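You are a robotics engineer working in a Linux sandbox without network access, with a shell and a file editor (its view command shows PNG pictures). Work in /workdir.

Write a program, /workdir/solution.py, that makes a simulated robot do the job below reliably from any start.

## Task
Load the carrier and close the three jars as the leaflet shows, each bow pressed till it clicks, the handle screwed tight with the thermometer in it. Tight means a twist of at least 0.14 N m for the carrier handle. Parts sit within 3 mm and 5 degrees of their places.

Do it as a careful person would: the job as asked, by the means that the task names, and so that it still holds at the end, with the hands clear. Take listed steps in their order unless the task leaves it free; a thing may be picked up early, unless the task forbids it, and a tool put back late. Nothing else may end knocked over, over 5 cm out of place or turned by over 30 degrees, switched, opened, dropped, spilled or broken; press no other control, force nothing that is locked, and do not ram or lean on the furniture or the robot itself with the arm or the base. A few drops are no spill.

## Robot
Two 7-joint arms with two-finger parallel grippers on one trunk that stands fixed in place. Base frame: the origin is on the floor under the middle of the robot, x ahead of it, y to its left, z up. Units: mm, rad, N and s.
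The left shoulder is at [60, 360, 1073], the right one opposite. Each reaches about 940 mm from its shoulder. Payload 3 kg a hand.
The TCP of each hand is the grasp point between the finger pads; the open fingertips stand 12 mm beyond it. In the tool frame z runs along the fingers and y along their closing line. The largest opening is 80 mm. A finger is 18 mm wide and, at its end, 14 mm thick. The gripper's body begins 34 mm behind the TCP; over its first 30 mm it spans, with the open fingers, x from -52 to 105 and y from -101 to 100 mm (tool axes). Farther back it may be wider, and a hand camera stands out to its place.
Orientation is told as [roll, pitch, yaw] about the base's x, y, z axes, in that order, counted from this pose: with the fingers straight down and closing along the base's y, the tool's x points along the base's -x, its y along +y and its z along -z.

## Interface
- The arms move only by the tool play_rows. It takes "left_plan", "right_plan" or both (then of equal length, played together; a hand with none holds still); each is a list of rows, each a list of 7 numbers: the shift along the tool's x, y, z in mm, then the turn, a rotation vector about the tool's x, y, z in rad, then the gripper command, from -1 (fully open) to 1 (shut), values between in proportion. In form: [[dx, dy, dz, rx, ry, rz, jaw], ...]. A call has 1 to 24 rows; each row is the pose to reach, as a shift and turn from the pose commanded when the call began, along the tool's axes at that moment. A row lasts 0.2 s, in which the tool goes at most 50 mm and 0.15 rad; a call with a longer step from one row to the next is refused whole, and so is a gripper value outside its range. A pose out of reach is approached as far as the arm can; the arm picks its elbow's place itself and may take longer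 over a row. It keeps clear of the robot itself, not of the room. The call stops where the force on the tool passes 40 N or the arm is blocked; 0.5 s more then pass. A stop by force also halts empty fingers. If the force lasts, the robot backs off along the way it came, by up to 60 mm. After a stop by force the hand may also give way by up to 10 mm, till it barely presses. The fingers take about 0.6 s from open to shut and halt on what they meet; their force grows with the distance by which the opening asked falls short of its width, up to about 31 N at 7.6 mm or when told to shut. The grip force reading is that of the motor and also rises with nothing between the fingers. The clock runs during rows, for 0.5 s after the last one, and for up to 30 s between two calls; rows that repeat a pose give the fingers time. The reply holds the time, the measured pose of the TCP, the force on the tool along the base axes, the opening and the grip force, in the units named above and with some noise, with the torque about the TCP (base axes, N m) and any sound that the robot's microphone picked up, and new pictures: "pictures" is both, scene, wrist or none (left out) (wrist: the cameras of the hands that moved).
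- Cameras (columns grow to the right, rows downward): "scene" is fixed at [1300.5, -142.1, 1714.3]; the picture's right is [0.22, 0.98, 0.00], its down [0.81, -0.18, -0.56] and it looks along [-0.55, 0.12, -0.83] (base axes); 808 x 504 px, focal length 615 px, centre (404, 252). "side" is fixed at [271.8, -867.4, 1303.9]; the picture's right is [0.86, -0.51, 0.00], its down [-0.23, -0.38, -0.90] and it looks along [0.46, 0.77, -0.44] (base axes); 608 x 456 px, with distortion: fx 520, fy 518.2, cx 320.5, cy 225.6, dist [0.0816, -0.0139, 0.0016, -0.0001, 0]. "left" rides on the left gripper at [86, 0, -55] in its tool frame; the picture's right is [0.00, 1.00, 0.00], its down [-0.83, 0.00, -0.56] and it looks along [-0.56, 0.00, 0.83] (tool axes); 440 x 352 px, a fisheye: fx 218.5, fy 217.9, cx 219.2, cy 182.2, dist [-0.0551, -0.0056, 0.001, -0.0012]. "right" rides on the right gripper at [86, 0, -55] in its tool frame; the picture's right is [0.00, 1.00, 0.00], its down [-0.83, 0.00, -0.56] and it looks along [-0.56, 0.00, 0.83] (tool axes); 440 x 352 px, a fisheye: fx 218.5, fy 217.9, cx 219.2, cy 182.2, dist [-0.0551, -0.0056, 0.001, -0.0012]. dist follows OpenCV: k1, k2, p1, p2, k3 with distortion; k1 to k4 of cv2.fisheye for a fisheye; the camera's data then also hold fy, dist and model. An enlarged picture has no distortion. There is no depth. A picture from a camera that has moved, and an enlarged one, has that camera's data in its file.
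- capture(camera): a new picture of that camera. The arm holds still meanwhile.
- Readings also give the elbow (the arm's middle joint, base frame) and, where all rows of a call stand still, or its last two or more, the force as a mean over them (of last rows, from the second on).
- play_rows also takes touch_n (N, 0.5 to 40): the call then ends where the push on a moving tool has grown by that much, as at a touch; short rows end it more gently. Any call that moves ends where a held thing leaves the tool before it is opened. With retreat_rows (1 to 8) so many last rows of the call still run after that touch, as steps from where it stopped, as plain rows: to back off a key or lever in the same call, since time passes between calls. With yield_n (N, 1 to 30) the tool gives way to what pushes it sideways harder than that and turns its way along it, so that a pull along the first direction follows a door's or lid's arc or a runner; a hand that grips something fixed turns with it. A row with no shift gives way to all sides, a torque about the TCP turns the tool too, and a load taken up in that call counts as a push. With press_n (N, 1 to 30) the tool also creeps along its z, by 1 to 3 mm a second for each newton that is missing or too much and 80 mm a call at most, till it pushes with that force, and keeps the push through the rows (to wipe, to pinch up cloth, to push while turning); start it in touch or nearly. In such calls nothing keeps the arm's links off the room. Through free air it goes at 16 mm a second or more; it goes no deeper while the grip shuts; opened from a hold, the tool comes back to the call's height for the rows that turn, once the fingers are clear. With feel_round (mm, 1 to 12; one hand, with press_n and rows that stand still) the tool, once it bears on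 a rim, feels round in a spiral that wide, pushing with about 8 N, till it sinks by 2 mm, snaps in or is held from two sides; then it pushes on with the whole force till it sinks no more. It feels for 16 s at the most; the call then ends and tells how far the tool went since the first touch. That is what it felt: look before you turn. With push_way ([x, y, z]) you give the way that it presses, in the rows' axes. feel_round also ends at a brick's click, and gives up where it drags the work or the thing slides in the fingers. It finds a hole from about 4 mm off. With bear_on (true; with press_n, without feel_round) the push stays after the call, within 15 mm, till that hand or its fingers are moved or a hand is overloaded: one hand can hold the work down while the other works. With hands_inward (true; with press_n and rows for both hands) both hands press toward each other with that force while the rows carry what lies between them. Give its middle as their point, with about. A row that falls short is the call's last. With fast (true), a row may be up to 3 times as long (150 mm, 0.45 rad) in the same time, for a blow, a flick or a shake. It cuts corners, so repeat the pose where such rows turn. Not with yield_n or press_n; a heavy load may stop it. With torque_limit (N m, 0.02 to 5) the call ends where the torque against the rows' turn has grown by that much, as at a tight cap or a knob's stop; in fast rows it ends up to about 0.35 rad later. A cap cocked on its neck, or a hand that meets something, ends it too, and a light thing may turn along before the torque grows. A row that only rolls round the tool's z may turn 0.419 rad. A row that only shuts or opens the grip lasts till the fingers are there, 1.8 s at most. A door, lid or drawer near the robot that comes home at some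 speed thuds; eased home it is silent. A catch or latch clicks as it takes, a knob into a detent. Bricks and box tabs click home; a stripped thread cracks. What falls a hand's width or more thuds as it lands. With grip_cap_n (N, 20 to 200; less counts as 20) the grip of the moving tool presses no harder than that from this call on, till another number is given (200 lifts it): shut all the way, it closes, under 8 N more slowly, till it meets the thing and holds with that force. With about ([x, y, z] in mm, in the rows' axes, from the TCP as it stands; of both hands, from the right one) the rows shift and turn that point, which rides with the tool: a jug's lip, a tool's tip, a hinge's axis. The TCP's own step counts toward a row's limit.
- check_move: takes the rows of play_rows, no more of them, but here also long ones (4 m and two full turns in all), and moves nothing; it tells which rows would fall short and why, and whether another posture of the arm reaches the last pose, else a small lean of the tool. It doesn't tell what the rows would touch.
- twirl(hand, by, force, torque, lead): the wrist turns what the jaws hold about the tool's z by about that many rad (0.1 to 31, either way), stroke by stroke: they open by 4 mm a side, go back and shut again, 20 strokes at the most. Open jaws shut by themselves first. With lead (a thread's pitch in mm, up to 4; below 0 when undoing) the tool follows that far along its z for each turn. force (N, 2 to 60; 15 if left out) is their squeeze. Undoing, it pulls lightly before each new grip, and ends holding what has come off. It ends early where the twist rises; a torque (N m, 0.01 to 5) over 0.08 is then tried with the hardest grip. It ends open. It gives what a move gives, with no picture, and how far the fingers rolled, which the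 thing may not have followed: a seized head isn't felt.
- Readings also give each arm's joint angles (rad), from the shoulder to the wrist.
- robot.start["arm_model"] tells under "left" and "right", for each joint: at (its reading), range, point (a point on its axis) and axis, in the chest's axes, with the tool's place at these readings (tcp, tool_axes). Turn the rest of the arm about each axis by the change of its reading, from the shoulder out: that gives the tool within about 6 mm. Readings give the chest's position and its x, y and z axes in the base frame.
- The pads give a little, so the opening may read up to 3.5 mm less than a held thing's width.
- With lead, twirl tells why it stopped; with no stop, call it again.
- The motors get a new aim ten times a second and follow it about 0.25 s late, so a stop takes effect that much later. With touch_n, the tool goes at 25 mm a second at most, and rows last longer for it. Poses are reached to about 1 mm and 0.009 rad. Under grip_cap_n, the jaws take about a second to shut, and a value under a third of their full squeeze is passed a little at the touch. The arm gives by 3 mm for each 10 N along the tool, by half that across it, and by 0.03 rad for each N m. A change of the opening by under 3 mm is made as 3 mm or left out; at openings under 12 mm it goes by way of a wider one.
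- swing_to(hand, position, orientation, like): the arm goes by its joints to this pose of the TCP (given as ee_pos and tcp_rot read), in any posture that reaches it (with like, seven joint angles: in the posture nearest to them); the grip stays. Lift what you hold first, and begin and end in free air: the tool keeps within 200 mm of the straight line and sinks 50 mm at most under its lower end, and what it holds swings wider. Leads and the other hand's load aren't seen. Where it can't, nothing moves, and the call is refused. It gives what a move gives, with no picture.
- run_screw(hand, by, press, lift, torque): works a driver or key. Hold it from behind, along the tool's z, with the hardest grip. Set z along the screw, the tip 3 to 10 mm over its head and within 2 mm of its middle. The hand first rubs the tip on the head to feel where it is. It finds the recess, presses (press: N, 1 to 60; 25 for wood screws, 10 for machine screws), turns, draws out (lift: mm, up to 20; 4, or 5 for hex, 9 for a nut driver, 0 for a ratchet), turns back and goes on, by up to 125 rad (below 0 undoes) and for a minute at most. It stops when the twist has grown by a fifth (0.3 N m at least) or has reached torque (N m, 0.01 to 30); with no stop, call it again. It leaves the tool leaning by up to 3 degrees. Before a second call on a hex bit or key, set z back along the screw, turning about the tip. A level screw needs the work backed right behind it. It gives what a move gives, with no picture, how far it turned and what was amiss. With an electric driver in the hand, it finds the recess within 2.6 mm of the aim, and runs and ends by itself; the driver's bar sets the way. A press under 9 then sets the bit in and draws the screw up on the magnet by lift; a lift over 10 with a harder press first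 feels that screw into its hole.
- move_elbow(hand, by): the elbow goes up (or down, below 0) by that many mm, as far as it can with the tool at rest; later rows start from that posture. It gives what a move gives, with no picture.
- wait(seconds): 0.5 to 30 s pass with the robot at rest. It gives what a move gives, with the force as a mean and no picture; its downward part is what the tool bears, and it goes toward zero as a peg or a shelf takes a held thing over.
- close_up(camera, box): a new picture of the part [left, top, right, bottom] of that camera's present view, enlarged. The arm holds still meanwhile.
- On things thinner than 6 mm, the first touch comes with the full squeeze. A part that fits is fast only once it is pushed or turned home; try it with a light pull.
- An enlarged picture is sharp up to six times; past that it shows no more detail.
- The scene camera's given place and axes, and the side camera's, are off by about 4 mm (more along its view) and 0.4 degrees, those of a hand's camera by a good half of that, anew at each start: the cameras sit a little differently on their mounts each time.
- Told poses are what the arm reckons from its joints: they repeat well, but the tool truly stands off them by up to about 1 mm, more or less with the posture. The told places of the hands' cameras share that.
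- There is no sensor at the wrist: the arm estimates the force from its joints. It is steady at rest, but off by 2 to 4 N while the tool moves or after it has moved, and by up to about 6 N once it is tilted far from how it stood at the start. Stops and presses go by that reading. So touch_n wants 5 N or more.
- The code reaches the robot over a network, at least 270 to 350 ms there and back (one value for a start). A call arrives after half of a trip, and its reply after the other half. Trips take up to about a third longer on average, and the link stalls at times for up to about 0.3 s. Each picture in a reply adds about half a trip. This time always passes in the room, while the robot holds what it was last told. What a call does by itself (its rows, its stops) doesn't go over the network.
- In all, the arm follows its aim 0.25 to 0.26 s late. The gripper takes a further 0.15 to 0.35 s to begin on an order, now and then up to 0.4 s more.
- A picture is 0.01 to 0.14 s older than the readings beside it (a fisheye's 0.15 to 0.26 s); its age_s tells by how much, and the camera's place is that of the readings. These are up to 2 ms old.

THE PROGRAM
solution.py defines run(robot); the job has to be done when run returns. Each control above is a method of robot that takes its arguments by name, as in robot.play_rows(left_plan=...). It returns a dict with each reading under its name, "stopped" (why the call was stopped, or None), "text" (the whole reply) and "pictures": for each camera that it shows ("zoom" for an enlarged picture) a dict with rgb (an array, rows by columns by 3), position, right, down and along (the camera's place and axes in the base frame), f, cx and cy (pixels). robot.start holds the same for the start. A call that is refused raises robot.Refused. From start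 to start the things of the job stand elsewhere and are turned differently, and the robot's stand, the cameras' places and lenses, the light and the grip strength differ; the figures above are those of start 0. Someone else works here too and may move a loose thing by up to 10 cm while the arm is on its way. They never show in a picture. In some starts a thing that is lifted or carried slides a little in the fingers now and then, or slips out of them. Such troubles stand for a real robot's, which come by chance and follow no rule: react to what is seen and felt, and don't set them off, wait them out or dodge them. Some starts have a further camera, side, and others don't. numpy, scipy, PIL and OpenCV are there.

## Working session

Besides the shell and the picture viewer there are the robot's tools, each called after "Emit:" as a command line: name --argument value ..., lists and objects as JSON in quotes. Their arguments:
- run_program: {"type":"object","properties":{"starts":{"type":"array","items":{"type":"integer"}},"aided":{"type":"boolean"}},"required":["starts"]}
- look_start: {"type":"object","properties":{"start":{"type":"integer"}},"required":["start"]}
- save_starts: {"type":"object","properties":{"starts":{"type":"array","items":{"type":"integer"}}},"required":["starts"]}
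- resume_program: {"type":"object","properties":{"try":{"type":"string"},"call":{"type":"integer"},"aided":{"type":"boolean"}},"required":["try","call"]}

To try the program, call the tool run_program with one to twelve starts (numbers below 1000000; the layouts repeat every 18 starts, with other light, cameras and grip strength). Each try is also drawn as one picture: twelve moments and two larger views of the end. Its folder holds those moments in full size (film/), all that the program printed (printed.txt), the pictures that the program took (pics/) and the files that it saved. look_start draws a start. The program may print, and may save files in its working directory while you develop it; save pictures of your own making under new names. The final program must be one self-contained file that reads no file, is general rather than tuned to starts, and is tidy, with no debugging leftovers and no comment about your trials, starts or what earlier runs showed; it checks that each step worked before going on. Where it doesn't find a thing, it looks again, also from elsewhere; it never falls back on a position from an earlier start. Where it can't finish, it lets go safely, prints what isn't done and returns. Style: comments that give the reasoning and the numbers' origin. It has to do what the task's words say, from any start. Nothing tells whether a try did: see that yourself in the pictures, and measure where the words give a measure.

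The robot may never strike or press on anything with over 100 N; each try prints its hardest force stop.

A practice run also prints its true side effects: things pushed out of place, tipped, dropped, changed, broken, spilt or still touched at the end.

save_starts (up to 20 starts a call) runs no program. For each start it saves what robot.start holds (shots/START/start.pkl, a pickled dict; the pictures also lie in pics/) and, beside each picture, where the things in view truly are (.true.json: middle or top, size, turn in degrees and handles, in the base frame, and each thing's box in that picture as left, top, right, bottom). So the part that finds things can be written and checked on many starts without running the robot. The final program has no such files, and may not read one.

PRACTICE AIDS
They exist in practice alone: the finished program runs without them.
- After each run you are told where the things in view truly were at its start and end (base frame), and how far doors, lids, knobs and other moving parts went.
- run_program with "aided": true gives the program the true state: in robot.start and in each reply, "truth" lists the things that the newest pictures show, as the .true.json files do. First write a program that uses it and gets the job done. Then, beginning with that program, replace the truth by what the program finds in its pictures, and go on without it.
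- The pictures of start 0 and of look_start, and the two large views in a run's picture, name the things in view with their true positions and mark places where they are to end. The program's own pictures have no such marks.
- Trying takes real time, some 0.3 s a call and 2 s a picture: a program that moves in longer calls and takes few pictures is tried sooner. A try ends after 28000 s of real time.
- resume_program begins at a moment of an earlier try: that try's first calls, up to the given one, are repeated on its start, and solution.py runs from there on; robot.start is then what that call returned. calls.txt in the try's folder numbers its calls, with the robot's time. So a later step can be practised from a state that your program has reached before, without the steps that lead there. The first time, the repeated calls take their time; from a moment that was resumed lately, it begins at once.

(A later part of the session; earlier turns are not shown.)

```bash
cd /workdir && ls runs | tail -5 && ls runs/018_start10 | head -20 && wc -l runs/018_start10/log.txt && grep -n "TROUBLE\|GOT\|stage" runs/018_start10/log.txt | head -80
```

```text
016_start1
016_start2
016_start3
018_start10
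018_start5
calls.txt
film
film.png
log.txt
pics
printed.txt
solution.py
v001.json
v001.png
v002.json
v002.png
v003.json
v003.png
v004.json
v004.png
v005.json
v005.png
v006.json
v006.png
v007.json
528 runs/018_start10/log.txt
46:  GOT jar@[582.0, -37.0, 779.0] right role=0 spot=[0.0, 0.0, 50.0] lean=0 w=57.1 in tool [-0.1, -0.0, 7.0]
68:  GOT carrier@[773.0, 41.0, 752.0] right role=2 spot=[31.0, 56.0, 16.0] lean=0 w=4.3 in tool [-0.1, 0.0, 9.5]
85:  GOT jar@[601.0, -441.0, 778.0] right role=0 spot=[0.0, 0.0, 50.0] lean=0 w=57.1 in tool [-0.2, 0.0, 7.4]
114:  GOT jar@[672.0, 199.0, 778.0] left role=0 spot=[0.0, 0.0, 50.0] lean=0 w=58.3 in tool [0.6, -0.0, 7.2]
141:  GOT jar@[799.0, 214.0, 778.0] left role=0 spot=[0.0, 0.0, 50.0] lean=0 w=57.1 in tool [-0.3, 0.0, 7.2]
167:  GOT ring@[681.0, -157.0, 759.0] right role=0 spot=[0.0, 26.0, 1.5] lean=0 w=5.8 in tool [-1.0, 0.0, 10.8]
196:  GOT ring@[769.0, -176.0, 759.0] right role=0 spot=[0.0, 26.0, 1.5] lean=0 w=6.0 in tool [-0.3, 0.0, 11.1]
220:  GOT ring@[857.0, -196.0, 759.0] right role=0 spot=[0.0, 26.0, 1.5] lean=0 w=5.8 in tool [-0.4, 0.0, 10.6]
245:  GOT lid@[578.0, 224.0, 748.0] left role=0 spot=[0.0, 0.0, 4.0] lean=0 w=55.8 in tool [-0.9, -0.0, 9.1]
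270:  GOT lid@[714.0, 312.0, 748.0] left role=0 spot=[0.0, 0.0, 4.0] lean=0 w=55.4 in tool [0.5, -0.0, 10.0]
297:  GOT lid@[855.0, 320.0, 748.0] left role=0 spot=[0.0, 0.0, 4.0] lean=10 w=55.4 in tool [3.5, 0.0, 9.0]
325:  GOT bow@[591.0, 317.0, 746.0] left role=1 spot=[0.0, 0.0, -11.0] lean=0 w=62.7 in tool [-0.9, 0.0, 7.8]
377:  GOT bow@[588.0, 465.0, 745.0] left role=1 spot=[0.0, 0.0, -11.0] lean=0 w=62.8 in tool [-0.7, 0.0, 8.5]
414:TROUBLE in press_bow after c326: the right arm fell short
439:TROUBLE in press_bow after c346: the right arm fell short
442:TROUBLE in recover after c347: the right arm fell short
463:TROUBLE in press_bow after c363: the right arm fell short
466:TROUBLE in recover after c364: the right arm fell short
487:TROUBLE in press_bow after c380: the right arm fell short
490:TROUBLE in recover after c381: the right arm fell short
514:TROUBLE in press_bow after c400: the right arm fell short
518:TROUBLE in recover after c401: the right arm fell short
```

```bash
cd /workdir && cat src/p5_arm.py
```

```text
# ---------------------------------------------------------------- the arms

DOWN = np.diag([-1.0, 1.0, -1.0])       # the tool's axes at roll, pitch and yaw 0
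CAMERA = Pose((86, 0, -55), np.column_stack([EY, unit(np.array([-0.826, 0, -0.564])), unit(np.array([-0.564, 0, 0.826]))]))
PALM = [Box((0, 0, -67), (64, 204, 66)), Box((-42, 0, -67), (20, 60, 66))]
CAMERA_BOX = Box((68, 0, -56), (74, 50, 40))
BODY_POINTS = np.vstack([solid.skin(16) for solid in PALM + [CAMERA_BOX]])
# From the arm's model: the wrist's centre lies 207 mm up the tool and 88 mm towards the shoulder,
# and the stretched arm puts it 719 mm from there. 6 mm are kept in hand.
WRIST_BACK, WRIST_ASIDE, STRETCH = 207, 88, 713
# Hand and load travel this high over the table, which clears a jar (76) that someone has moved.
TRAVEL_FLOOR = 78
TRAVEL_GAP = 10


def fingers(opening):
    return [solid for side in (-1, 1) for solid in (
        Box((0, side * (opening / 2 + 7), -3), (18, 14, 30)), Box((0, side * (opening / 2 + 14), -24), (22, 26, 24)))]


@lru_cache(maxsize=None)
def finger_points(opening):
    return np.vstack([solid.skin(7) for solid in fingers(opening)])


def lean_of(pose):
    """The angle between the fingers and straight down."""
    return np.arccos(np.clip(-pose.R[2, 2], -1, 1))


class Link:
    """The robot, with its latest readings."""

    def __init__(self, robot):
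        self.robot, self.readings = robot, dict(robot.start)

    def call(self, name, **arguments):
        try:
            reply = getattr(self.robot, name)(**arguments)
        except self.robot.Refused as refusal:
            raise Trouble(f"{name} was refused: {refusal}") from None
        self.readings.update(reply)
        return reply


class Arm:
    def __init__(self, link, world, name):
        self.link, self.world, self.name = link, world, name
        self.side = 1 if name == "left" else -1
        self.shoulder = np.add(link.readings["chest position"], link.readings["arm_model"][name]["point"][0])
        self.home = Pose((400, 450 * self.side, 1000), turn(-self.side * np.pi / 2 * UP) @ DOWN)
        self.aim = self.pose        # the pose that the robot was last told to hold; rows count from it
        self.opening = 80           # as last told; 0 while it grips
        self.lens = Pose()          # where the camera truly is, seen from its told place
        self.load = self.grasp = None

    def reading(self, name):
        return self.link.readings[f"{self.name}_{name}"]

    @property
    def pose(self):
        return Pose(self.reading("ee_pos"), Rotation.from_euler("xyz", self.reading("tcp_rot")).as_matrix() @ DOWN)

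    # -- what the arm can do

    def wrist(self, pose):
        """The wrist's centre, and the direction from the tool's axis to it."""
        z = pose.R[:, 2]
        on_axis = pose.p - WRIST_BACK * z
        inward = self.shoulder - on_axis
        aside = unit(inward - z * (inward @ z))
        return on_axis + WRIST_ASIDE * aside, aside

    def stretch(self, pose):
        return np.linalg.norm(self.wrist(pose)[0] - self.shoulder)

    def twist(self, pose):
        """How far the last joint stands from the middle of its range, which lies 45 degrees off."""
        x, y, _ = self.wrist(pose)[1] @ pose.R
        return wrap(np.arctan2(y, x) + self.side * 45 * DEG)

    def reaches(self, pose):
        """The last joint has 164 degrees either way, of which 150 are used."""
        return self.stretch(pose) < STRETCH and abs(self.twist(pose)) < 150 * DEG

    def hull(self, pose, opening, margin):
        """Points on the outside of hand, wrist and forearm, and the margin that each needs sideways.
        Wrist and forearm are about 120 mm thick: points 60 mm under their axis stand for them."""
        wrist = self.wrist(pose)[0]
        axis = [pose((0, 0, -130)), pose((0, 0, -WRIST_BACK)), wrist, wrist + 100 * unit(self.shoulder - wrist)]
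        groups = [(pose(finger_points(opening)), margin), (pose(BODY_POINTS), margin + 6), (axis - 60 * UP, margin + 60)]
        return np.vstack([points for points, _ in groups]), np.concatenate([np.full(len(p), m, float) for p, m in groups])

    def room(self, pose, opening, margin, skip=()):
        return self.world.room(*self.hull(pose, opening, margin), skip)

    def travel_height(self, poses, opening):
        """The least height of the TCP at which hand and load clear all things at each of these poses."""
        groups = []
        for pose in poses:
            flat = pose.raised(-pose.p[2])
            groups.append(self.hull(flat, opening, 16))
            if self.load:
                skin = (flat @ self.load.offset)(self.load.shape.skin[::3])
                groups.append((skin, np.full(len(skin), 16.0)))
        points, margins = (np.concatenate(x) for x in zip(*groups))
        return TRAVEL_GAP - self.world.room(points, margins, [self.load], TRAVEL_FLOOR)

    def span(self):
        """The gap between the fingers, whether they are open or grip."""
        return self.opening or round(self.reading("gripper_width"))

    # -- moving

    def split(self, pose):
        """The orientation as a yaw, counted so that a sweep stays in the last joint's range, and a lean."""
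        lean = shortest_turn(-UP, pose.R[:, 2])
        yawed = turn(-lean) @ pose.R @ DOWN
        middle = heading(pose.p - self.shoulder) - self.side * 45 * DEG
        return middle + wrap(heading(yawed[:, 0]) - middle), lean @ yawed

    def way(self, a, b, step):
        """Poses from a (left out) to b, a row apart. What is gripped upright stays so all along."""
        (yaw_a, lean_a), (yaw_b, lean_b) = self.split(a), self.split(b)
        turning = abs(yaw_b - yaw_a) + np.linalg.norm(lean_b - lean_a)
        count = int(np.ceil(max(np.linalg.norm(b.p - a.p) / step, turning / 0.13, 1)))
        return [Pose(a.p + t * (b.p - a.p), turn((yaw_a + t * (yaw_b - yaw_a)) * UP) @ turn(lean_a + t * (lean_b - lean_a)) @ DOWN)
                for t in np.arange(1, count + 1) / count]

    def follow(self, poses, **stops):
        """Play the poses as rows. Tells whether one of the stops that were asked for ended them."""
        for first in range(0, len(poses), 20):      # 20 rows turn by less than half a turn
            rows = [[*self.aim.local(pose.p).tolist(), *turn_of(self.aim.R.T @ pose.R).tolist(), 1 - self.opening / 40]
                    for pose in poses[first:first + 20]]
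            reply = self.link.call("play_rows", **{f"{self.name}_plan": rows}, **stops)
            self.aim = poses[first + len(rows) - 1]
            short = np.linalg.norm(self.pose.p - self.aim.p) > 12 or angle_between(self.pose.R, self.aim.R) > 0.1
            if reply["stopped"] or short or "press_n" in stops:
                self.aim = self.pose
            self.check_hold(reply["stopped"])
            if reply["stopped"] and stops and "passed its limit" not in reply["stopped"]:
                return True
            if reply["stopped"] or short and not stops:
                raise Trouble(reply["stopped"] or f"the {self.name} arm fell short")
        return False

    def glide(self, *corners):
        """Go through free air. Each corner is played twice, so that the arm doesn't cut it."""
        poses = []
        for a, b in zip((self.aim, *corners), corners):
            if np.linalg.norm(b.p - a.p) > 0.05 or angle_between(a.R, b.R) > 0.002:
                poses += poses[-1:] + self.way(a, b, 25 if self.load else 40)
        if poses:
            self.follow(poses)
            # After a stop the aim is known from one reading only, and the servo leaves that about
            # 0.5 mm off. So each free move corrects the aim by a part of what it misses.
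            miss = self.pose.p - self.aim.p
            share = 0.3 if np.linalg.norm(miss) < 2 else 1.0
            self.aim = self.aim.turned(share * turn_of(self.pose.R @ self.aim.R.T), self.aim.p).moved(share * miss)

    def settle(self, goal):
        """Glide to the goal, and again till the reading lies within 0.5 mm of it."""
        for _ in range(4):
            self.glide(goal)
            if np.linalg.norm(self.pose.p - goal.p) < 0.5:
                break

    def travel(self, goal):
        """Go up, across, and down as near to the goal as is safe without feeling the way."""
        height = self.travel_height([self.aim] + self.way(self.aim, goal, 25), self.span())
        lowest = self.travel_height([goal], self.span())
        self.glide(*(pose.raised(max(0, z - pose.p[2])) for pose, z in ((self.aim, height), (goal, height), (goal, lowest))))

    def feel(self, goal, force, step):
        """Go to the goal unless something is touched on the way; tells whether it was.
        The stop comes 0.25 s late, so the step sets how hard the touch gets."""
        return self.follow(self.way(self.aim, goal, step), touch_n=force)

    def withdraw(self):
        """Draw the open fingers back along their length."""
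        self.glide(self.aim @ Pose((0, 0, -60)))

    def park(self):
        if np.linalg.norm(self.aim.p - self.home.p) > 5:
            self.travel(self.home)

    # -- the gripper

    def open(self, opening):
        if opening != self.opening:
            self.opening = opening
            self.follow([self.aim])

    def grip(self, thing, grasp):
        """Shut the fingers, and take the thing as the load if their gap is its width."""
        self.open(0)
        if abs(self.reading("gripper_width") - grasp.width) > 3.5:
            self.open(grasp.opening)
            raise Trouble(f"the {self.name} hand missed the {thing.shape.name}")
        self.load, self.grasp = thing, grasp
        spun = [thing.pose @ spin for spin in thing.shape.spins]
        thing.put(min(spun, key=lambda pose: angle_between(pose.R @ grasp.pose.R, self.pose.R)), self)
        thing.offset = thing.offset.moved(-thing.offset(grasp.spot)[1] * EY)      # the pads centre it

    def check_hold(self, stopped):
        if self.load and ("left the tool" in (stopped or "") or self.reading("gripper_width") < self.grasp.width - 3.5):
            self.world.fallen.append(self.load)
            self.release()
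            raise Trouble(f"the {self.world.fallen[-1].shape.name} slipped from the {self.name} hand")

    def release(self, opening=None):
        thing, self.load = self.load, None
        if thing and thing.base is self:
            thing.put(thing.pose, None)
        self.open(opening or self.grasp.opening)

    # -- the camera

    def screens(self, own_camera):
        return [(self.pose, solid) for solid in fingers(self.span()) + PALM + ([] if own_camera else [CAMERA_BOX])]

    def snap(self, box):
        picture = self.link.call("close_up", camera=self.name, box=box)["pictures"]["zoom"]
        axes = Rotation.from_matrix(np.column_stack([picture[k] for k in ("right", "down", "along")])).as_matrix()
        return View(picture, Pose(picture["position"], axes) @ self.lens)

    def look(self, points):
        """An enlarged picture of the square of the fisheye (f 218.5, k1 -0.055, 440 x 352) that shows the points."""
        v = (self.pose @ CAMERA).local(points)
        angle = np.arctan2(np.linalg.norm(v[:, :2], axis=1), v[:, 2])[:, None]
        pixels = np.clip((219, 182) + 218.5 * angle * (1 - 0.055 * angle ** 2) * unit(v[:, :2]), (70, 30), (370, 330))
        half = max(np.ptp(pixels, axis=0).max() / 2, 37)        # 74 px are enlarged six times
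        middle = np.clip((pixels.min(0) + pixels.max(0)) / 2, half, np.array((440, 352)) - half)
        return self.snap(np.rint([*(middle - half), *(middle + half)]).astype(int).tolist())
```

```bash
cd /workdir && cat src/p6_grasps.py src/p7_job.py
```

```text
# ---------------------------------------------------------------- grasps and seats
# A part is put in its place from above, with a PLACE grasp. Bows, handle and thermometer lie on
# their sides: one hand picks them up with a GIVE grasp and holds them out to the other. Where reach
# or room allow neither, a MOVE grasp first takes the part to a free spot.

PLACE, GIVE, MOVE = range(3)


@dataclass(eq=False)
class Grasp:
    role: int
    pose: Pose          # of the tool, in the part's frame
    spot: np.ndarray    # the point of the part between the pads
    width: float        # of the part there
    opening: int
    play: float         # how much higher the hand may stay, to keep `gap` over what lies below
    gap: float
    cost: float


def grasps(role, spots, closing, along, width, opening, depth, play, lean=0, gap=1.5):
    """Grasps at these spots (best first), which lie `depth` beyond the TCP: either way round, and
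    leaning by up to `lean` degrees about the closing line, which adds about 3.5 mm of reach a degree."""
    found = []
    for rank, spot in enumerate(np.array(spots, float)):
        for y, angle in itertools.product((closing, -closing), range(-lean, lean + 1, 10)):
            R = np.column_stack([np.cross(y, along), y, along]) @ turn(EY * angle * DEG)
            # A leaning finger gets lowest with one corner, so the spot goes towards that corner.
            pad = (-6 * np.clip(angle / 20, -1, 1), 0, depth)
            # A giving hand has to keep its camera out of the taking hand's way.
            keeps_role = abs(angle) <= 10 if role == PLACE else angle == 0 and y is closing
            found.append(Grasp(role if keeps_role else MOVE, Pose(spot - R @ pad, R), spot, width, opening, play, gap,
                               10 * rank + abs(angle)))
    return found


GRASPS = {
    # By the wall of a cup, on the side away from the stud.
    CARRIER: [grasp for a in np.arange(0, 181, 30) * DEG
              for grasp in grasps(MOVE, [CUPS[0] + 31 * level(a) + 16 * UP], level(a), -UP, 4, 20, 9, 0)],
    JAR: grasps(PLACE, [(0, 0, 50)], EY, -UP, 57, 76, 7, 4, lean=40),
    # By its wall, so that it stays round, and with the fingertips no lower than the ring itself.
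    RING: grasps(PLACE, [(0, 26, 1.5)], EY, -UP, 6, 20, 10.5, 1.2, lean=20, gap=0.3),
    LID: grasps(PLACE, [(0, 0, 4)], EY, -UP, 56, 74, 10, 1.5, lean=40),
    BOW: (grasps(PLACE, [(0, 0, 9)], EX, -UP, 15, 32, 6.5, 1)                                   # the hump
          + grasps(GIVE, [(0, 0, -11)], EX, -EY, 62.5, 78, 8, 2, lean=30)                       # across both legs
          + grasps(MOVE, [(30.8, 0, -11), (-30.8, 0, -11)], EX, -EY, 2, 16, 8, 2, lean=30)      # one leg
          + grasps(MOVE, [(19.3, 0, 0.6), (-19.3, 0, 0.6)], UP, -EY, 2, 16, 8, 2, lean=20)),    # one shoulder
    HANDLE: (grasps(PLACE, [(0, 0, 117)], EY, -UP, 31, 50, 5, 2)                                # the knob
             + grasps(GIVE, [(0, 0, z) for z in (70, 52, 86, 32)], EX, -EY, 15, 32, 4, 4, lean=40)   # the shaft
             + grasps(MOVE, [(0, 13, 117.5)], UP, -EY, 25, 42, 8.5, 1)),                        # the knob's ends
    THERMOMETER: (grasps(PLACE, [(0, 0, 77)], EY, -UP, 42, 60, 3, 2)                            # the dial's rim
                  + grasps(GIVE, [(0, 0, z) for z in (48, 34, 20)], EX, -EY, 5, 22, 5, 4, lean=40)   # the stem
                  + grasps(MOVE, [(0, 13, 77)], UP, -EY, 11, 28, 5, 4)),                        # the dial's faces
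}

# How far off a part's pose may be (as for refine) when it lies flat on what bears it, when it lies
# anyhow, and when it has slid in the fingers (about the tool's axes: the pads leave x and z free).
RESTING = {
    CARRIER: (3, 3, 0.7, 0, 0, 2), JAR: (4, 4, 0.5, 0, 0, 0), RING: (4, 4, 0.7, 0, 0, 0), LID: (4, 4, 0.5, 0, 0, 0),
    BOW: (4, 0.5, 4, 0, 4, 0), HANDLE: (4, 1.5, 4, 3, 3, 0), THERMOMETER: (4, 1.5, 4, 4, 4, 0),
}
ANYHOW = (4, 4, 4, 6, 6, 6)
IN_HAND = (2, 0.5, 2, 1.5, 2.5, 1.5)


@dataclass(eq=False)
class Seat:
    shape: Shape
    pose: Pose          # in the carrier's frame
    entry: float        # how far over its seat the part first meets what guides it
    thing: Thing = None


def seats():
    """The leaflet's steps in their order. It shows all three bows lying the same way."""
    stacks = [Seat(shape, Pose(cup + z * UP), entry)
              for shape, z, entry in ((JAR, 5, 15), (RING, 72, 9), (LID, 75, 6), (BOW, 88.5, 25)) for cup in CUPS]
    return stacks + [Seat(HANDLE, Pose(13 * UP), 10), Seat(THERMOMETER, Pose(73 * UP), 70)]

# ---------------------------------------------------------------- looking and planning

MATCH = 0.5         # the least share of an outline that has to show in a close picture
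HOVER = 100         # a camera this far over its grasp has the part in the middle of its picture


class Cell:
    """Both arms and what they know: finding things, and choosing how to take them and where to put them."""

    def __init__(self, robot):
        self.link, self.world = Link(robot), World()
        self.arms = [Arm(self.link, self.world, name) for name in ("left", "right")]
        self.lane = None        # the stretch along which the carrier is to slide
        self.failed = []        # tool poses at which a pick went wrong

    def other(self, arm):
        return self.arms[arm is self.arms[0]]

    def use(self, arm):
        """The hands don't keep clear of each other, so one waits at its own side while the other works."""
        self.other(arm).park()
        return arm

    def overview(self, x, y, z):
        """A picture straight down from there, 64 degrees wide. The camera goes ahead of the hand,
        and the hand leans out by 24 degrees, so that the fingers stay at the picture's edge."""
        arm = self.use(self.arms[int(y < 0)])
        R = turn(-24 * DEG * EY) @ turn(np.pi * UP) @ DOWN
        arm.travel(Pose((np.clip(x, 600, 850), np.clip(y, -520, 520), z) - R @ CAMERA.p, R))
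        return arm, arm.snap([119, 42, 319, 242])

    def survey(self, shift=0):
        """Eight overlapping pictures that take in all that the arms can reach, each with its arm."""
        return [self.overview(x - shift, side * (y + shift), 1150 - shift)
                for side in (1, -1) for x, y in ((650, 150), (850, 150), (850, 450), (650, 450))]

    def explore(self):
        """Find the carrier, use it to set the cameras right, and then find the rest in the same pictures."""
        for arm in self.arms:
            arm.lens = Pose()
        shots = self.survey()
        views = [view for _, view in shots]
        self.world.find_furniture(views)
        self.world.find_parts(views, [CARRIER])
        for arm in self.arms[::-1]:
            self.calibrate(arm)
        for arm, view in shots:
            view.camera = view.camera @ arm.lens
        self.world.find_parts(views, LYING)
        if self.world.lacks(BOARD):
            self.find(BOARD)

    def find(self, shape, near=None):
        """Look for a part that isn't known: from three places over where it was, then all over the table."""
        for shift in ((0, 0), (-70, 70), (70, -70)) if near is not None else ():
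            self.world.find_parts([self.overview(*(near[:2] + shift), 1080)[1]], [shape])
            if not self.world.lacks(shape):
                return
        for shift in (0, 50):
            self.world.find_parts([view for _, view in self.survey(shift)], [shape])
            if not self.world.lacks(shape):
                return

    def lose(self, thing):
        """Forget where the thing was, and look for it."""
        place = thing.middle
        self.world.things.remove(thing)
        self.find(thing.shape, place)

    def lookout(self, arm, point, yaw):
        """A pose with the point on the camera's axis, 210 mm off, as near this yaw as the arm can."""
        outward = turn(heading(point - arm.shoulder) * UP)
        for lean, off in sorted(grid([0, 15, 30, 45], range(-90, 91, 15)).tolist(), key=lambda o: o[0] + abs(o[1])):
            R = outward @ turn(-lean * DEG * EY) @ turn((yaw + off) * DEG * UP) @ DOWN
            pose = Pose(point - R @ CAMERA((0, 0, 210)), R)
            lift = max(0, arm.travel_height([pose], arm.span()) - pose.p[2])
            if lift < 40 and arm.reaches(pose.raised(lift)):
                return pose.raised(lift)
        raise Trouble(f"the {arm.name} camera can't get near the carrier")

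    def calibrate(self, arm):
        """The camera sits up to about 6 mm off its told place. Seen from three sides, the carrier has
        to come out at one place, level and on the table; least squares give the camera's shift and turn."""
        for _ in range(3):
            rows, sights = [], 0
            carrier = self.the(CARRIER)
            for yaw in (0, -90, -180):
                self.use(arm).travel(self.lookout(arm, carrier.middle, yaw * arm.side))
                view, fit = self.measure(arm, carrier, [(5, 5, 4, 1, 1, 3)])
                if fit.match < MATCH:
                    break
                R, lever = view.camera.R, np.cross(np.eye(3), view.camera.local(fit.pose.p))
                lean = shortest_turn(UP, fit.pose.R[:, 2])
                # Unknowns: shift, turn, the carrier's place. A fit is good to 0.4 mm and 0.2 degrees.
                rows += [np.column_stack([-R, R @ lever, np.eye(3), fit.pose.p]) / 0.4,
                         np.column_stack([0 * R, -R, 0 * R, lean])[:2] / (0.2 * DEG)]
                sights += 1
            if sights < 3:
                self.lose(carrier)
                continue
            priors = np.column_stack([np.eye(9), TABLE * np.eye(9)[8]]) * np.array([1 / 3] * 3 + [4 / DEG] * 3 + [0, 0, 2])[:, None]
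            system = np.vstack(rows + [priors])
            x = np.linalg.lstsq(system[:, :9], system[:, 9], rcond=None)[0]
            if np.abs(system[:, :9] @ x - system[:, 9]).max() < 4:
                arm.lens = arm.lens @ Pose(x[:3], turn(x[3:6]))
                carrier.put(Pose(x[6:], turn(heading(fit.pose.R[:, 0]) * UP)), None)
                return
        raise Trouble(f"the {arm.name} camera's pictures of the carrier don't agree")

    def loose(self, shape):
        """The parts of this kind that lie about; it looks for them if none is known."""
        if all(thing.base for thing in self.world.all(shape)):
            self.find(shape)
        things = [thing for thing in self.world.all(shape) if not thing.base]
        if not things:
            raise Trouble(f"no {shape.name} is to be seen")
        return things

    def the(self, shape):
        return self.loose(shape)[0]

    def measure(self, arm, thing, looses):
        """Fit the thing in a close picture. A wider `loose` is tried only if the fit is poor, and has
        to do clearly better, as it has more ways to fit by chance."""
        shape, middle = thing.shape, thing.middle
        view = arm.look(middle + (thing.skin - middle) * (1 + 2 * max(looses[0][:3]) / shape.radius))
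        screens = self.world.screens(but=thing) + arm.screens(True) + self.other(arm).screens(False)
        pivot = thing.base.grasp.spot if thing.base in self.arms else shape.middle
        best = None
        for loose in looses:
            if best is None or best.match < 0.75:
                loose = np.multiply(loose, [1] * 5 + [shape.symmetry < 24])     # a round part shows no spin
                fit = track(view, shape, thing.pose, loose, pivot, screens)
                best = fit if best is None or fit.match > best.match + 0.1 else best
        return view, best

    def sight(self, arm, thing, *looses):
        """Correct the thing's pose by a close picture; tells whether it showed there."""
        fit = self.measure(arm, thing, looses)[1]
        if fit.match >= MATCH:
            thing.put(fit.pose, thing.base)
        return fit.match >= MATCH

    def sight_held(self, arm, thing):
        """See how the thing lies in the hand that holds it. If the picture doesn't tell, the grasp does."""
        across = np.abs(thing.offset.R)
        loose = np.concatenate([IN_HAND[:3] @ across, IN_HAND[3:] @ across])
        loose[:3] += thing.base is not arm      # the two arms' readings differ by about a millimetre
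        self.sight(arm, thing, loose, 2.5 * loose)

    def choose(self, thing, allowed=lambda arm, tool: True):
        """The best way to pick the thing up, as (cost, arm, grasp, tool pose), or None."""
        options = []
        for spin, grasp in itertools.product(thing.shape.spins, GRASPS[thing.shape]):
            tool = thing.pose @ spin @ grasp.pose
            if lean_of(tool) < 50 * DEG:
                cost = 200 * grasp.role + grasp.cost + lean_of(tool) / DEG
                cost += 150 * sum(apart(tool.p, bad.p) < 15 and angle_between(tool.R, bad.R) < 0.3 for bad in self.failed)
                for arm in self.arms:
                    if arm.reaches(tool) and arm.reaches(tool.raised(HOVER)):
                        effort = 0.05 * arm.stretch(tool) + max(0, arm.stretch(tool) - 700) + 2 * abs(arm.twist(tool))
                        effort += 4 * angle_between(tool.R, arm.aim.R) + 0.02 * apart(tool.p, arm.aim.p)
                        # 6 mm of room round the hand are better than the 2 that will do.
                        options += [(cost + effort + extra, margin, arm, grasp, tool) for margin, extra in ((6, 0), (2, 40))]
        for cost, margin, arm, grasp, tool in sorted(options, key=lambda option: option[0]):
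            lift = max(0, grasp.gap - arm.room(tool, grasp.opening, margin, [thing]))
            if lift <= grasp.play and allowed(arm, tool):
                return cost, arm, grasp, tool.raised(lift)
        return None

    def free_places(self, but):
        """Places well on the table, and how far each lies from the nearest thing or the carrier's lane."""
        places = grid(np.arange(560.0, 900, 20), np.arange(-620.0, 621, 20), [TABLE])
        places = places[self.world.inland(places) > 70]
        skins = np.vstack([thing.skin[:, :2] for thing in self.world.things if thing is not but])
        free = cKDTree(skins).query(places[:, :2])[0]
        if self.lane:
            free = np.minimum(free, from_stretch(places, *self.lane) - PLATE)
        return places, free

    def resting_pose(self, arm):
        """The tool pose that puts the load down on a free spot, from where it is easy to take."""
        thing, held = arm.load, arm.pose
        places, free = self.free_places(thing)
        stretch = np.hypot(*(places - arm.shoulder)[:, :2].T)
        merit = np.minimum(free, 130) - 0.05 * np.hypot(*(places - thing.middle)[:, :2].T) - np.maximum(stretch - 740, 0)
        offset, fallback = thing.offset, None
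        for place, angle in itertools.product(places[np.argsort(-merit)[:15]], (0, 45, -45, 90, -90, 135, -135, 180)):
            tool = held.turned(angle * DEG * UP, thing.middle).moved(place - thing.middle)
            tool = tool.raised(TABLE - (tool @ offset)(thing.shape.skin)[:, 2].min())
            lift = max(0, 0.3 - arm.room(tool, arm.grasp.opening, 6, [thing]))
            if lift < 10 and arm.reaches(tool) and arm.reaches(tool.raised(HOVER)):
                fallback = fallback or tool.raised(lift)
                thing.put(tool @ offset, None)
                choice = self.choose(thing)
                thing.base, thing.offset = arm, offset
                if choice and choice[2].role != MOVE:
                    return tool.raised(lift)
        if not fallback:
            raise Trouble(f"there is no room to put the {thing.shape.name} down")
        return fallback

    def meeting(self, giver):
        """The giver's pose for a handover: over free table, with the hands leaning 45 degrees away from each
        other, so that they stand at a right angle, and with both cameras hanging down on the outside."""
        taker, thing = self.other(giver), giver.load
        R = turn(-giver.side * 45 * DEG * EX) @ giver.home.R
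        places, free = self.free_places(thing)
        for place in places[np.argsort(0.2 * np.abs(places[:, 1]) + 0.1 * places[:, 0] - np.minimum(free, 100))]:
            give = Pose(place, R)
            grasp, take = self.taking(taker, give @ thing.offset, thing.shape)
            if giver.reaches(give.raised(150)) and taker.reaches(take.raised(150)):
                lift = max(giver.travel_height([give], giver.span()) - give.p[2],
                           taker.travel_height([take], grasp.opening) - take.p[2])
                if giver.reaches(give.raised(lift)) and taker.reaches(take.raised(lift)):
                    return give.raised(lift)
        raise Trouble("the hands can't meet")

    def taking(self, taker, pose, shape):
        """The grasp and tool pose for taking a part that is held out at this pose."""
        R = turn(-taker.side * 45 * DEG * EX) @ taker.home.R
        options = [(grasp, pose @ spin @ grasp.pose) for spin in shape.spins for grasp in GRASPS[shape] if grasp.role == PLACE]
        return min(options, key=lambda option: angle_between(option[1].R, R))

    def placing(self, arm, seat_pose):
        """The seat's pose, spun so that the arm can best put its load there."""
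        options = []
        for spin in arm.load.shape.spins:
            tool = seat_pose @ spin @ arm.load.offset.inv()
            if arm.reaches(tool) and arm.reaches(tool.raised(HOVER)):
                cost = arm.stretch(tool) / 30 + abs(arm.twist(tool))
                options.append((cost + 0.5 * angle_between(tool.R, arm.aim.R), spin, tool))
        for _, spin, tool in sorted(options, key=lambda option: option[0]):
            if arm.room(tool, arm.grasp.opening, 2, [arm.load]) > -12:      # a ring is let go 10 mm over its seat
                return spin
        raise Trouble(f"the {arm.name} hand can't get to the {arm.load.shape.name}'s place")
```

```bash
cd /workdir && cat src/p8_steps.py
```

```text
# ---------------------------------------------------------------- the job


class Job(Cell):
    def __init__(self, robot):
        super().__init__(robot)
        self.seats = seats()

    def run(self):
        for arm in self.arms:
            arm.park()
        self.persist(lambda: self.explore() or True)
        self.persist(self.fetch_carrier)
        for seat in self.seats:
            self.persist(lambda: self.mount(seat))

    def persist(self, step):
        """Repeat the step till it tells that it is through, and start anew from a safe state after each trouble."""
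        troubles, shaken = 0, False
        for _ in range(40):
            try:
                if shaken:
                    self.recover()
                    shaken = False
                if step():
                    return
            except Trouble as trouble:
                troubles, shaken = troubles + 1, True
                print(f"again: {trouble}")
                if troubles == 8:
                    break
        raise Trouble("a step fails again and again")

    def recover(self):
        """Get both hands up from the table, and look for what has fallen."""
        for arm in self.arms:
            arm.travel(arm.aim)
        while self.world.fallen:
            self.lose(self.world.fallen.pop())

    def holder(self):
        return next((arm for arm in self.arms if arm.load), None)

    # -- taking and putting down

    def pick(self, things, allowed=lambda arm, tool: True):
        """Grip the one of these things that is easiest to take. Gives the arm, or None if it only got nearer."""
        choices = [(choice, thing) for thing in things if (choice := self.choose(thing, allowed))]
        if not choices:
            return self.make_room(things[0])
        (_, arm, grasp, tool), thing = min(choices, key=lambda c: c[0][0])
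        self.use(arm).travel(tool.raised(HOVER))
        arm.open(grasp.opening)
        self.world.rest(thing)
        if not self.sight(arm, thing, RESTING[thing.shape], ANYHOW):
            self.world.mirages.append((thing.shape, thing.middle))
            return self.lose(thing)
        choice = self.choose(thing, allowed)
        if not choice or choice[1] is not arm:
            return None
        _, _, grasp, tool = choice
        arm.open(grasp.opening)
        arm.travel(tool)
        try:
            # Quickly while only the fingers are among the things, and slowly for the last 12 mm.
            touched = arm.feel(tool.raised(12), 8, 10) or arm.feel(tool, 8, 3)
            if touched and arm.pose.p[2] > tool.p[2] + grasp.play + 1:
                raise Trouble(f"the {arm.name} hand met something over the {thing.shape.name}")
            # Someone may have moved it while the hand came down.
            planned = thing.middle
            if not self.sight(arm, thing, np.minimum(RESTING[thing.shape], 2)) or apart(thing.middle, planned) > 3.5:
                raise Trouble(f"the {thing.shape.name} isn't between the fingers")
            arm.grip(thing, grasp)
        except Trouble:
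            self.failed.append(tool)
            raise
        return arm

    def make_room(self, thing):
        """Take away the nearest loose thing that can be taken."""
        others = [other for other in self.world.things if other.shape in GRASPS and other.shape is not CARRIER
                  and other is not thing and not other.base and apart(other.middle, thing.middle) < 200]
        for other in sorted(others, key=lambda other: apart(other.middle, thing.middle)):
            if self.choose(other):
                arm = self.pick([other])
                return arm and self.put_aside(arm)
        raise Trouble(f"there is no way to take the {thing.shape.name}")

    def put_aside(self, arm):
        arm.travel(arm.aim)
        tool = self.resting_pose(arm)
        arm.travel(tool)
        if not arm.feel(tool.raised(12), 8, 10):
            arm.feel(tool, 6, 2)
        arm.release()
        arm.travel(arm.aim)

    def hand_over(self, giver):
        taker, thing = self.other(giver), giver.load
        giver.travel(self.meeting(giver))
        grasp, tool = self.taking(taker, thing.pose, thing.shape)
        taker.open(grasp.opening)
        taker.travel(tool @ Pose((0, 0, -60)))
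        try:
            self.sight_held(taker, thing)
            grasp, tool = self.taking(taker, thing.pose, thing.shape)
            taker.settle(tool @ Pose((0, 0, -25)))
            if taker.feel(tool, 8, 4):
                raise Trouble(f"the {taker.name} hand met something at the handover")
            taker.grip(thing, grasp)
            giver.release(opening=min(80, giver.grasp.opening + 10))
        finally:
            spare = giver if taker.load else taker
            spare.withdraw()
            spare.park()

    # -- the carrier

    def handy(self, carrier_pose, spare):
        """Whether both arms reach all cups with upright hands (795 mm from a shoulder), with so much to spare."""
        return all(apart(cup, arm.shoulder) < 795 - spare for cup in carrier_pose(CUPS) for arm in self.arms)

    def fetch_carrier(self):
        """Slide the carrier to where both arms can work on it, clearing its way first."""
        if self.holder():
            return self.put_aside(self.holder())
        carrier = self.the(CARRIER)
        if self.handy(carrier.pose, 5):
            self.lane = None
            return True
        start = carrier.pose.p
        options = []
        goals = grid(np.arange(600.0, 760, 10), np.arange(-120.0, 121, 10), [start[2]])
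        others = [thing for thing in self.world.things if thing is not carrier and not thing.base]
        for goal in goals[self.world.inland(goals) > PLATE + 25]:
            if self.handy(Pose(goal, carrier.pose.R), 15):
                # Loose things keep 25 mm from the plate, which leaves room to take them later.
                gaps = [(from_stretch(thing.skin, start, goal).min() - PLATE, thing) for thing in others]
                blockers = [thing for gap, thing in gaps if gap < 25 and thing.shape in GRASPS]
                squeeze = max([15 - gap for gap, thing in gaps if thing.shape not in GRASPS] + [0])
                options.append((apart(start, goal) + 100 * len(blockers) + 100 * squeeze, goal, blockers))
        if not options:
            raise Trouble("there is no place for the carrier that both arms reach")
        _, goal, blockers = min(options, key=lambda option: option[0])
        self.lane = (start, goal)
        if blockers:
            self.pick(blockers)
            return False

        def can_slide(arm, tool):
            way = arm.way(tool, tool.moved(goal - start), 15)
            return arm.reaches(way[-1]) and all(arm.room(pose, 20, 8, [carrier]) > 1 for pose in way)

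        arm = self.pick([carrier], can_slide)
        if arm:
            try:
                arm.feel(arm.aim.moved((goal - carrier.pose.p) * (1, 1, 0)), 15, 5)
            finally:
                arm.release()
                carrier.put(Pose((*carrier.pose.p[:2], TABLE), turn(heading(carrier.pose.R[:, 0]) * UP)), None)
            arm.travel(self.lookout(arm, carrier.middle, 0))
            self.sight_carrier(arm)
        return False

    def sight_carrier(self, arm):
        carrier = self.the(CARRIER)
        if not self.sight(arm, carrier, RESTING[CARRIER], (8, 8, 0.7, 0, 0, 12)):
            raise Trouble("the carrier isn't where it was")
        return carrier

    # -- the leaflet's steps

    def mount(self, seat):
        """Take the next step towards filling this seat; tells whether it is filled."""
        arm = self.holder()
        if not arm:
            things = self.loose(seat.shape)
            strays = [thing for thing in things if apart(thing.middle, self.the(CARRIER).middle) < PLATE]
            self.pick(strays or things)
        elif arm.grasp.role == MOVE or arm.load.shape is not seat.shape:
            self.put_aside(arm)
        elif arm.grasp.role == GIVE:
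            self.hand_over(arm)
        else:
            self.put_on(arm, seat)
        return seat.thing is not None

    def put_on(self, arm, seat):
        thing, carrier = arm.load, self.the(CARRIER)
        place = seat.pose @ self.placing(arm, carrier.pose @ seat.pose)

        def goal():
            return carrier.pose @ place @ thing.offset.inv()

        arm.travel(goal().raised(seat.entry + 20))
        self.sight_carrier(arm)
        self.sight_held(arm, thing)
        tool = goal()
        if not arm.reaches(tool):
            raise Trouble("the carrier has moved out of reach")
        arm.glide(tool.raised(max(arm.aim.p[2] - tool.p[2], seat.entry + 20)))
        if arm.feel(tool.raised(seat.entry + 8), 8, 10):
            raise Trouble(f"the {thing.shape.name} met something over its place")
        arm.settle(tool.raised(seat.entry + 4))
        if seat.shape is RING:
            self.drop_ring(arm, tool)
        elif seat.shape is BOW:
            self.press_bow(arm, tool)
        else:
            self.insert(arm, tool, 5 if seat.shape is HANDLE else 0)
        if seat.shape is HANDLE:
            self.screw(arm, carrier, place)
        arm.release(opening=12 if seat.shape is RING else None)
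        arm.travel(arm.aim.raised(60))
        self.check(arm, thing, carrier, place)
        seat.thing = thing

    def insert(self, arm, tool, short):
        """Lower the load till it bears on something. If that is a rim, feel round for the hole."""
        arm.feel(tool.raised(short - 4), 6, 2)
        if arm.pose.p[2] > tool.p[2] + short + 3:
            arm.follow([arm.aim] * 3, press_n=8, feel_round=4)
            arm.glide(arm.aim.raised(0.5))
            arm.feel(arm.aim.raised(tool.p[2] + short - 4 - arm.aim.p[2]), 6, 2)
        if arm.pose.p[2] > tool.p[2] + short + 3:
            raise Trouble(f"the {arm.load.shape.name} doesn't go in")

    def drop_ring(self, arm, tool):
        """The finger inside the ring can't pass the jar's mouth, so the ring is let go just over it."""
        arm.settle(tool.raised(0.8 - arm.room(tool, arm.span(), 2, [arm.load])))

    def press_bow(self, arm, tool):
        """Press in steps till the hooks click under the jar's flange; a catch takes 25 N at the most."""
        arm.feel(tool, 6, 2)
        for _ in range(16):
            if "heard" in self.link.readings["text"]:
                break
            if arm.reading("wrist_force")[2] > 32:
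                raise Trouble("the bow doesn't click")
            arm.follow([arm.aim.raised(-1.5)])
        else:
            raise Trouble("the bow doesn't click")
        arm.follow([arm.aim.raised(arm.pose.p[2] - arm.aim.p[2])])      # the arm has given way: unload it

    def screw(self, arm, carrier, place):
        """Run the handle down its 5 mm of thread (1.25 mm a turn), then tighten it."""
        handle = arm.load
        handle.put(handle.pose, carrier)
        arm.load = None
        for _ in range(4):
            reply = self.link.call("twirl", hand=arm.name, by=12, force=25, torque=0.2, lead=1.25)
            arm.aim, arm.opening = arm.pose, round(arm.reading("gripper_width"))
            if reply["stopped"]:
                break
        # The strokes may have dragged the carrier a little, and left the wrist anywhere in its range.
        arm.open(arm.grasp.opening)
        arm.travel(arm.aim.raised(40))
        self.sight_carrier(arm)
        handle.put(carrier.pose @ place, carrier)
        tools = [handle.pose @ spin @ arm.grasp.pose for spin in HANDLE.spins]
        tool = min(tools, key=lambda tool: abs(arm.twist(tool)))
        arm.travel(tool)
        if arm.feel(tool, 8, 5):
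            raise Trouble("the hand met something over the handle")
        arm.grip(handle, arm.grasp)
        # 0.5 N m stands well clear of both the 0.14 asked for and the reading's noise (0.1). The push
        # keeps the carrier from turning along.
        for _ in range(3):
            turns = [arm.aim @ Pose(R=turn(0.03 * k * UP)) for k in range(1, 21)]
            if arm.follow(turns, press_n=15, torque_limit=0.5):
                return
        raise Trouble("the handle doesn't get tight")

    def check(self, arm, thing, carrier, place):
        """See that the part sits within the 3 mm and 5 degrees asked for, less the pictures' own error."""
        thing.put(carrier.pose @ place, None)
        if not self.sight(arm, thing, (1.5, 1.5, 1, 1, 1, 2), ANYHOW):
            self.lose(thing)
            raise Trouble(f"the {thing.shape.name} isn't at its place")
        for again in (False, True):
            if again:
                self.sight_carrier(arm)
            seated = carrier.pose @ place
            if (np.linalg.norm(thing.middle - seated(thing.shape.middle)) < 2.5
                    and angle_between(thing.pose.R, seated.R) < 4 * DEG):
                return thing.put(seated, carrier)
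        raise Trouble(f"the {thing.shape.name} doesn't sit right")

    def stand_down(self):
        """Put down what is still held, and take the hands away."""
        for step in (self.recover, lambda: self.holder() and self.put_aside(self.holder()), *(arm.park for arm in self.arms)):
            try:
                step()
            except Trouble as trouble:
                print(f"while letting go: {trouble}")


def run(robot):
    job = Job(robot)
    try:
        job.run()
    except Trouble as trouble:
        print(f"stopped: {trouble}")
    job.stand_down()
    undone = [seat.shape.name for seat in job.seats if not seat.thing]
    print("not done: " + ", ".join(undone) if undone else "done")
```

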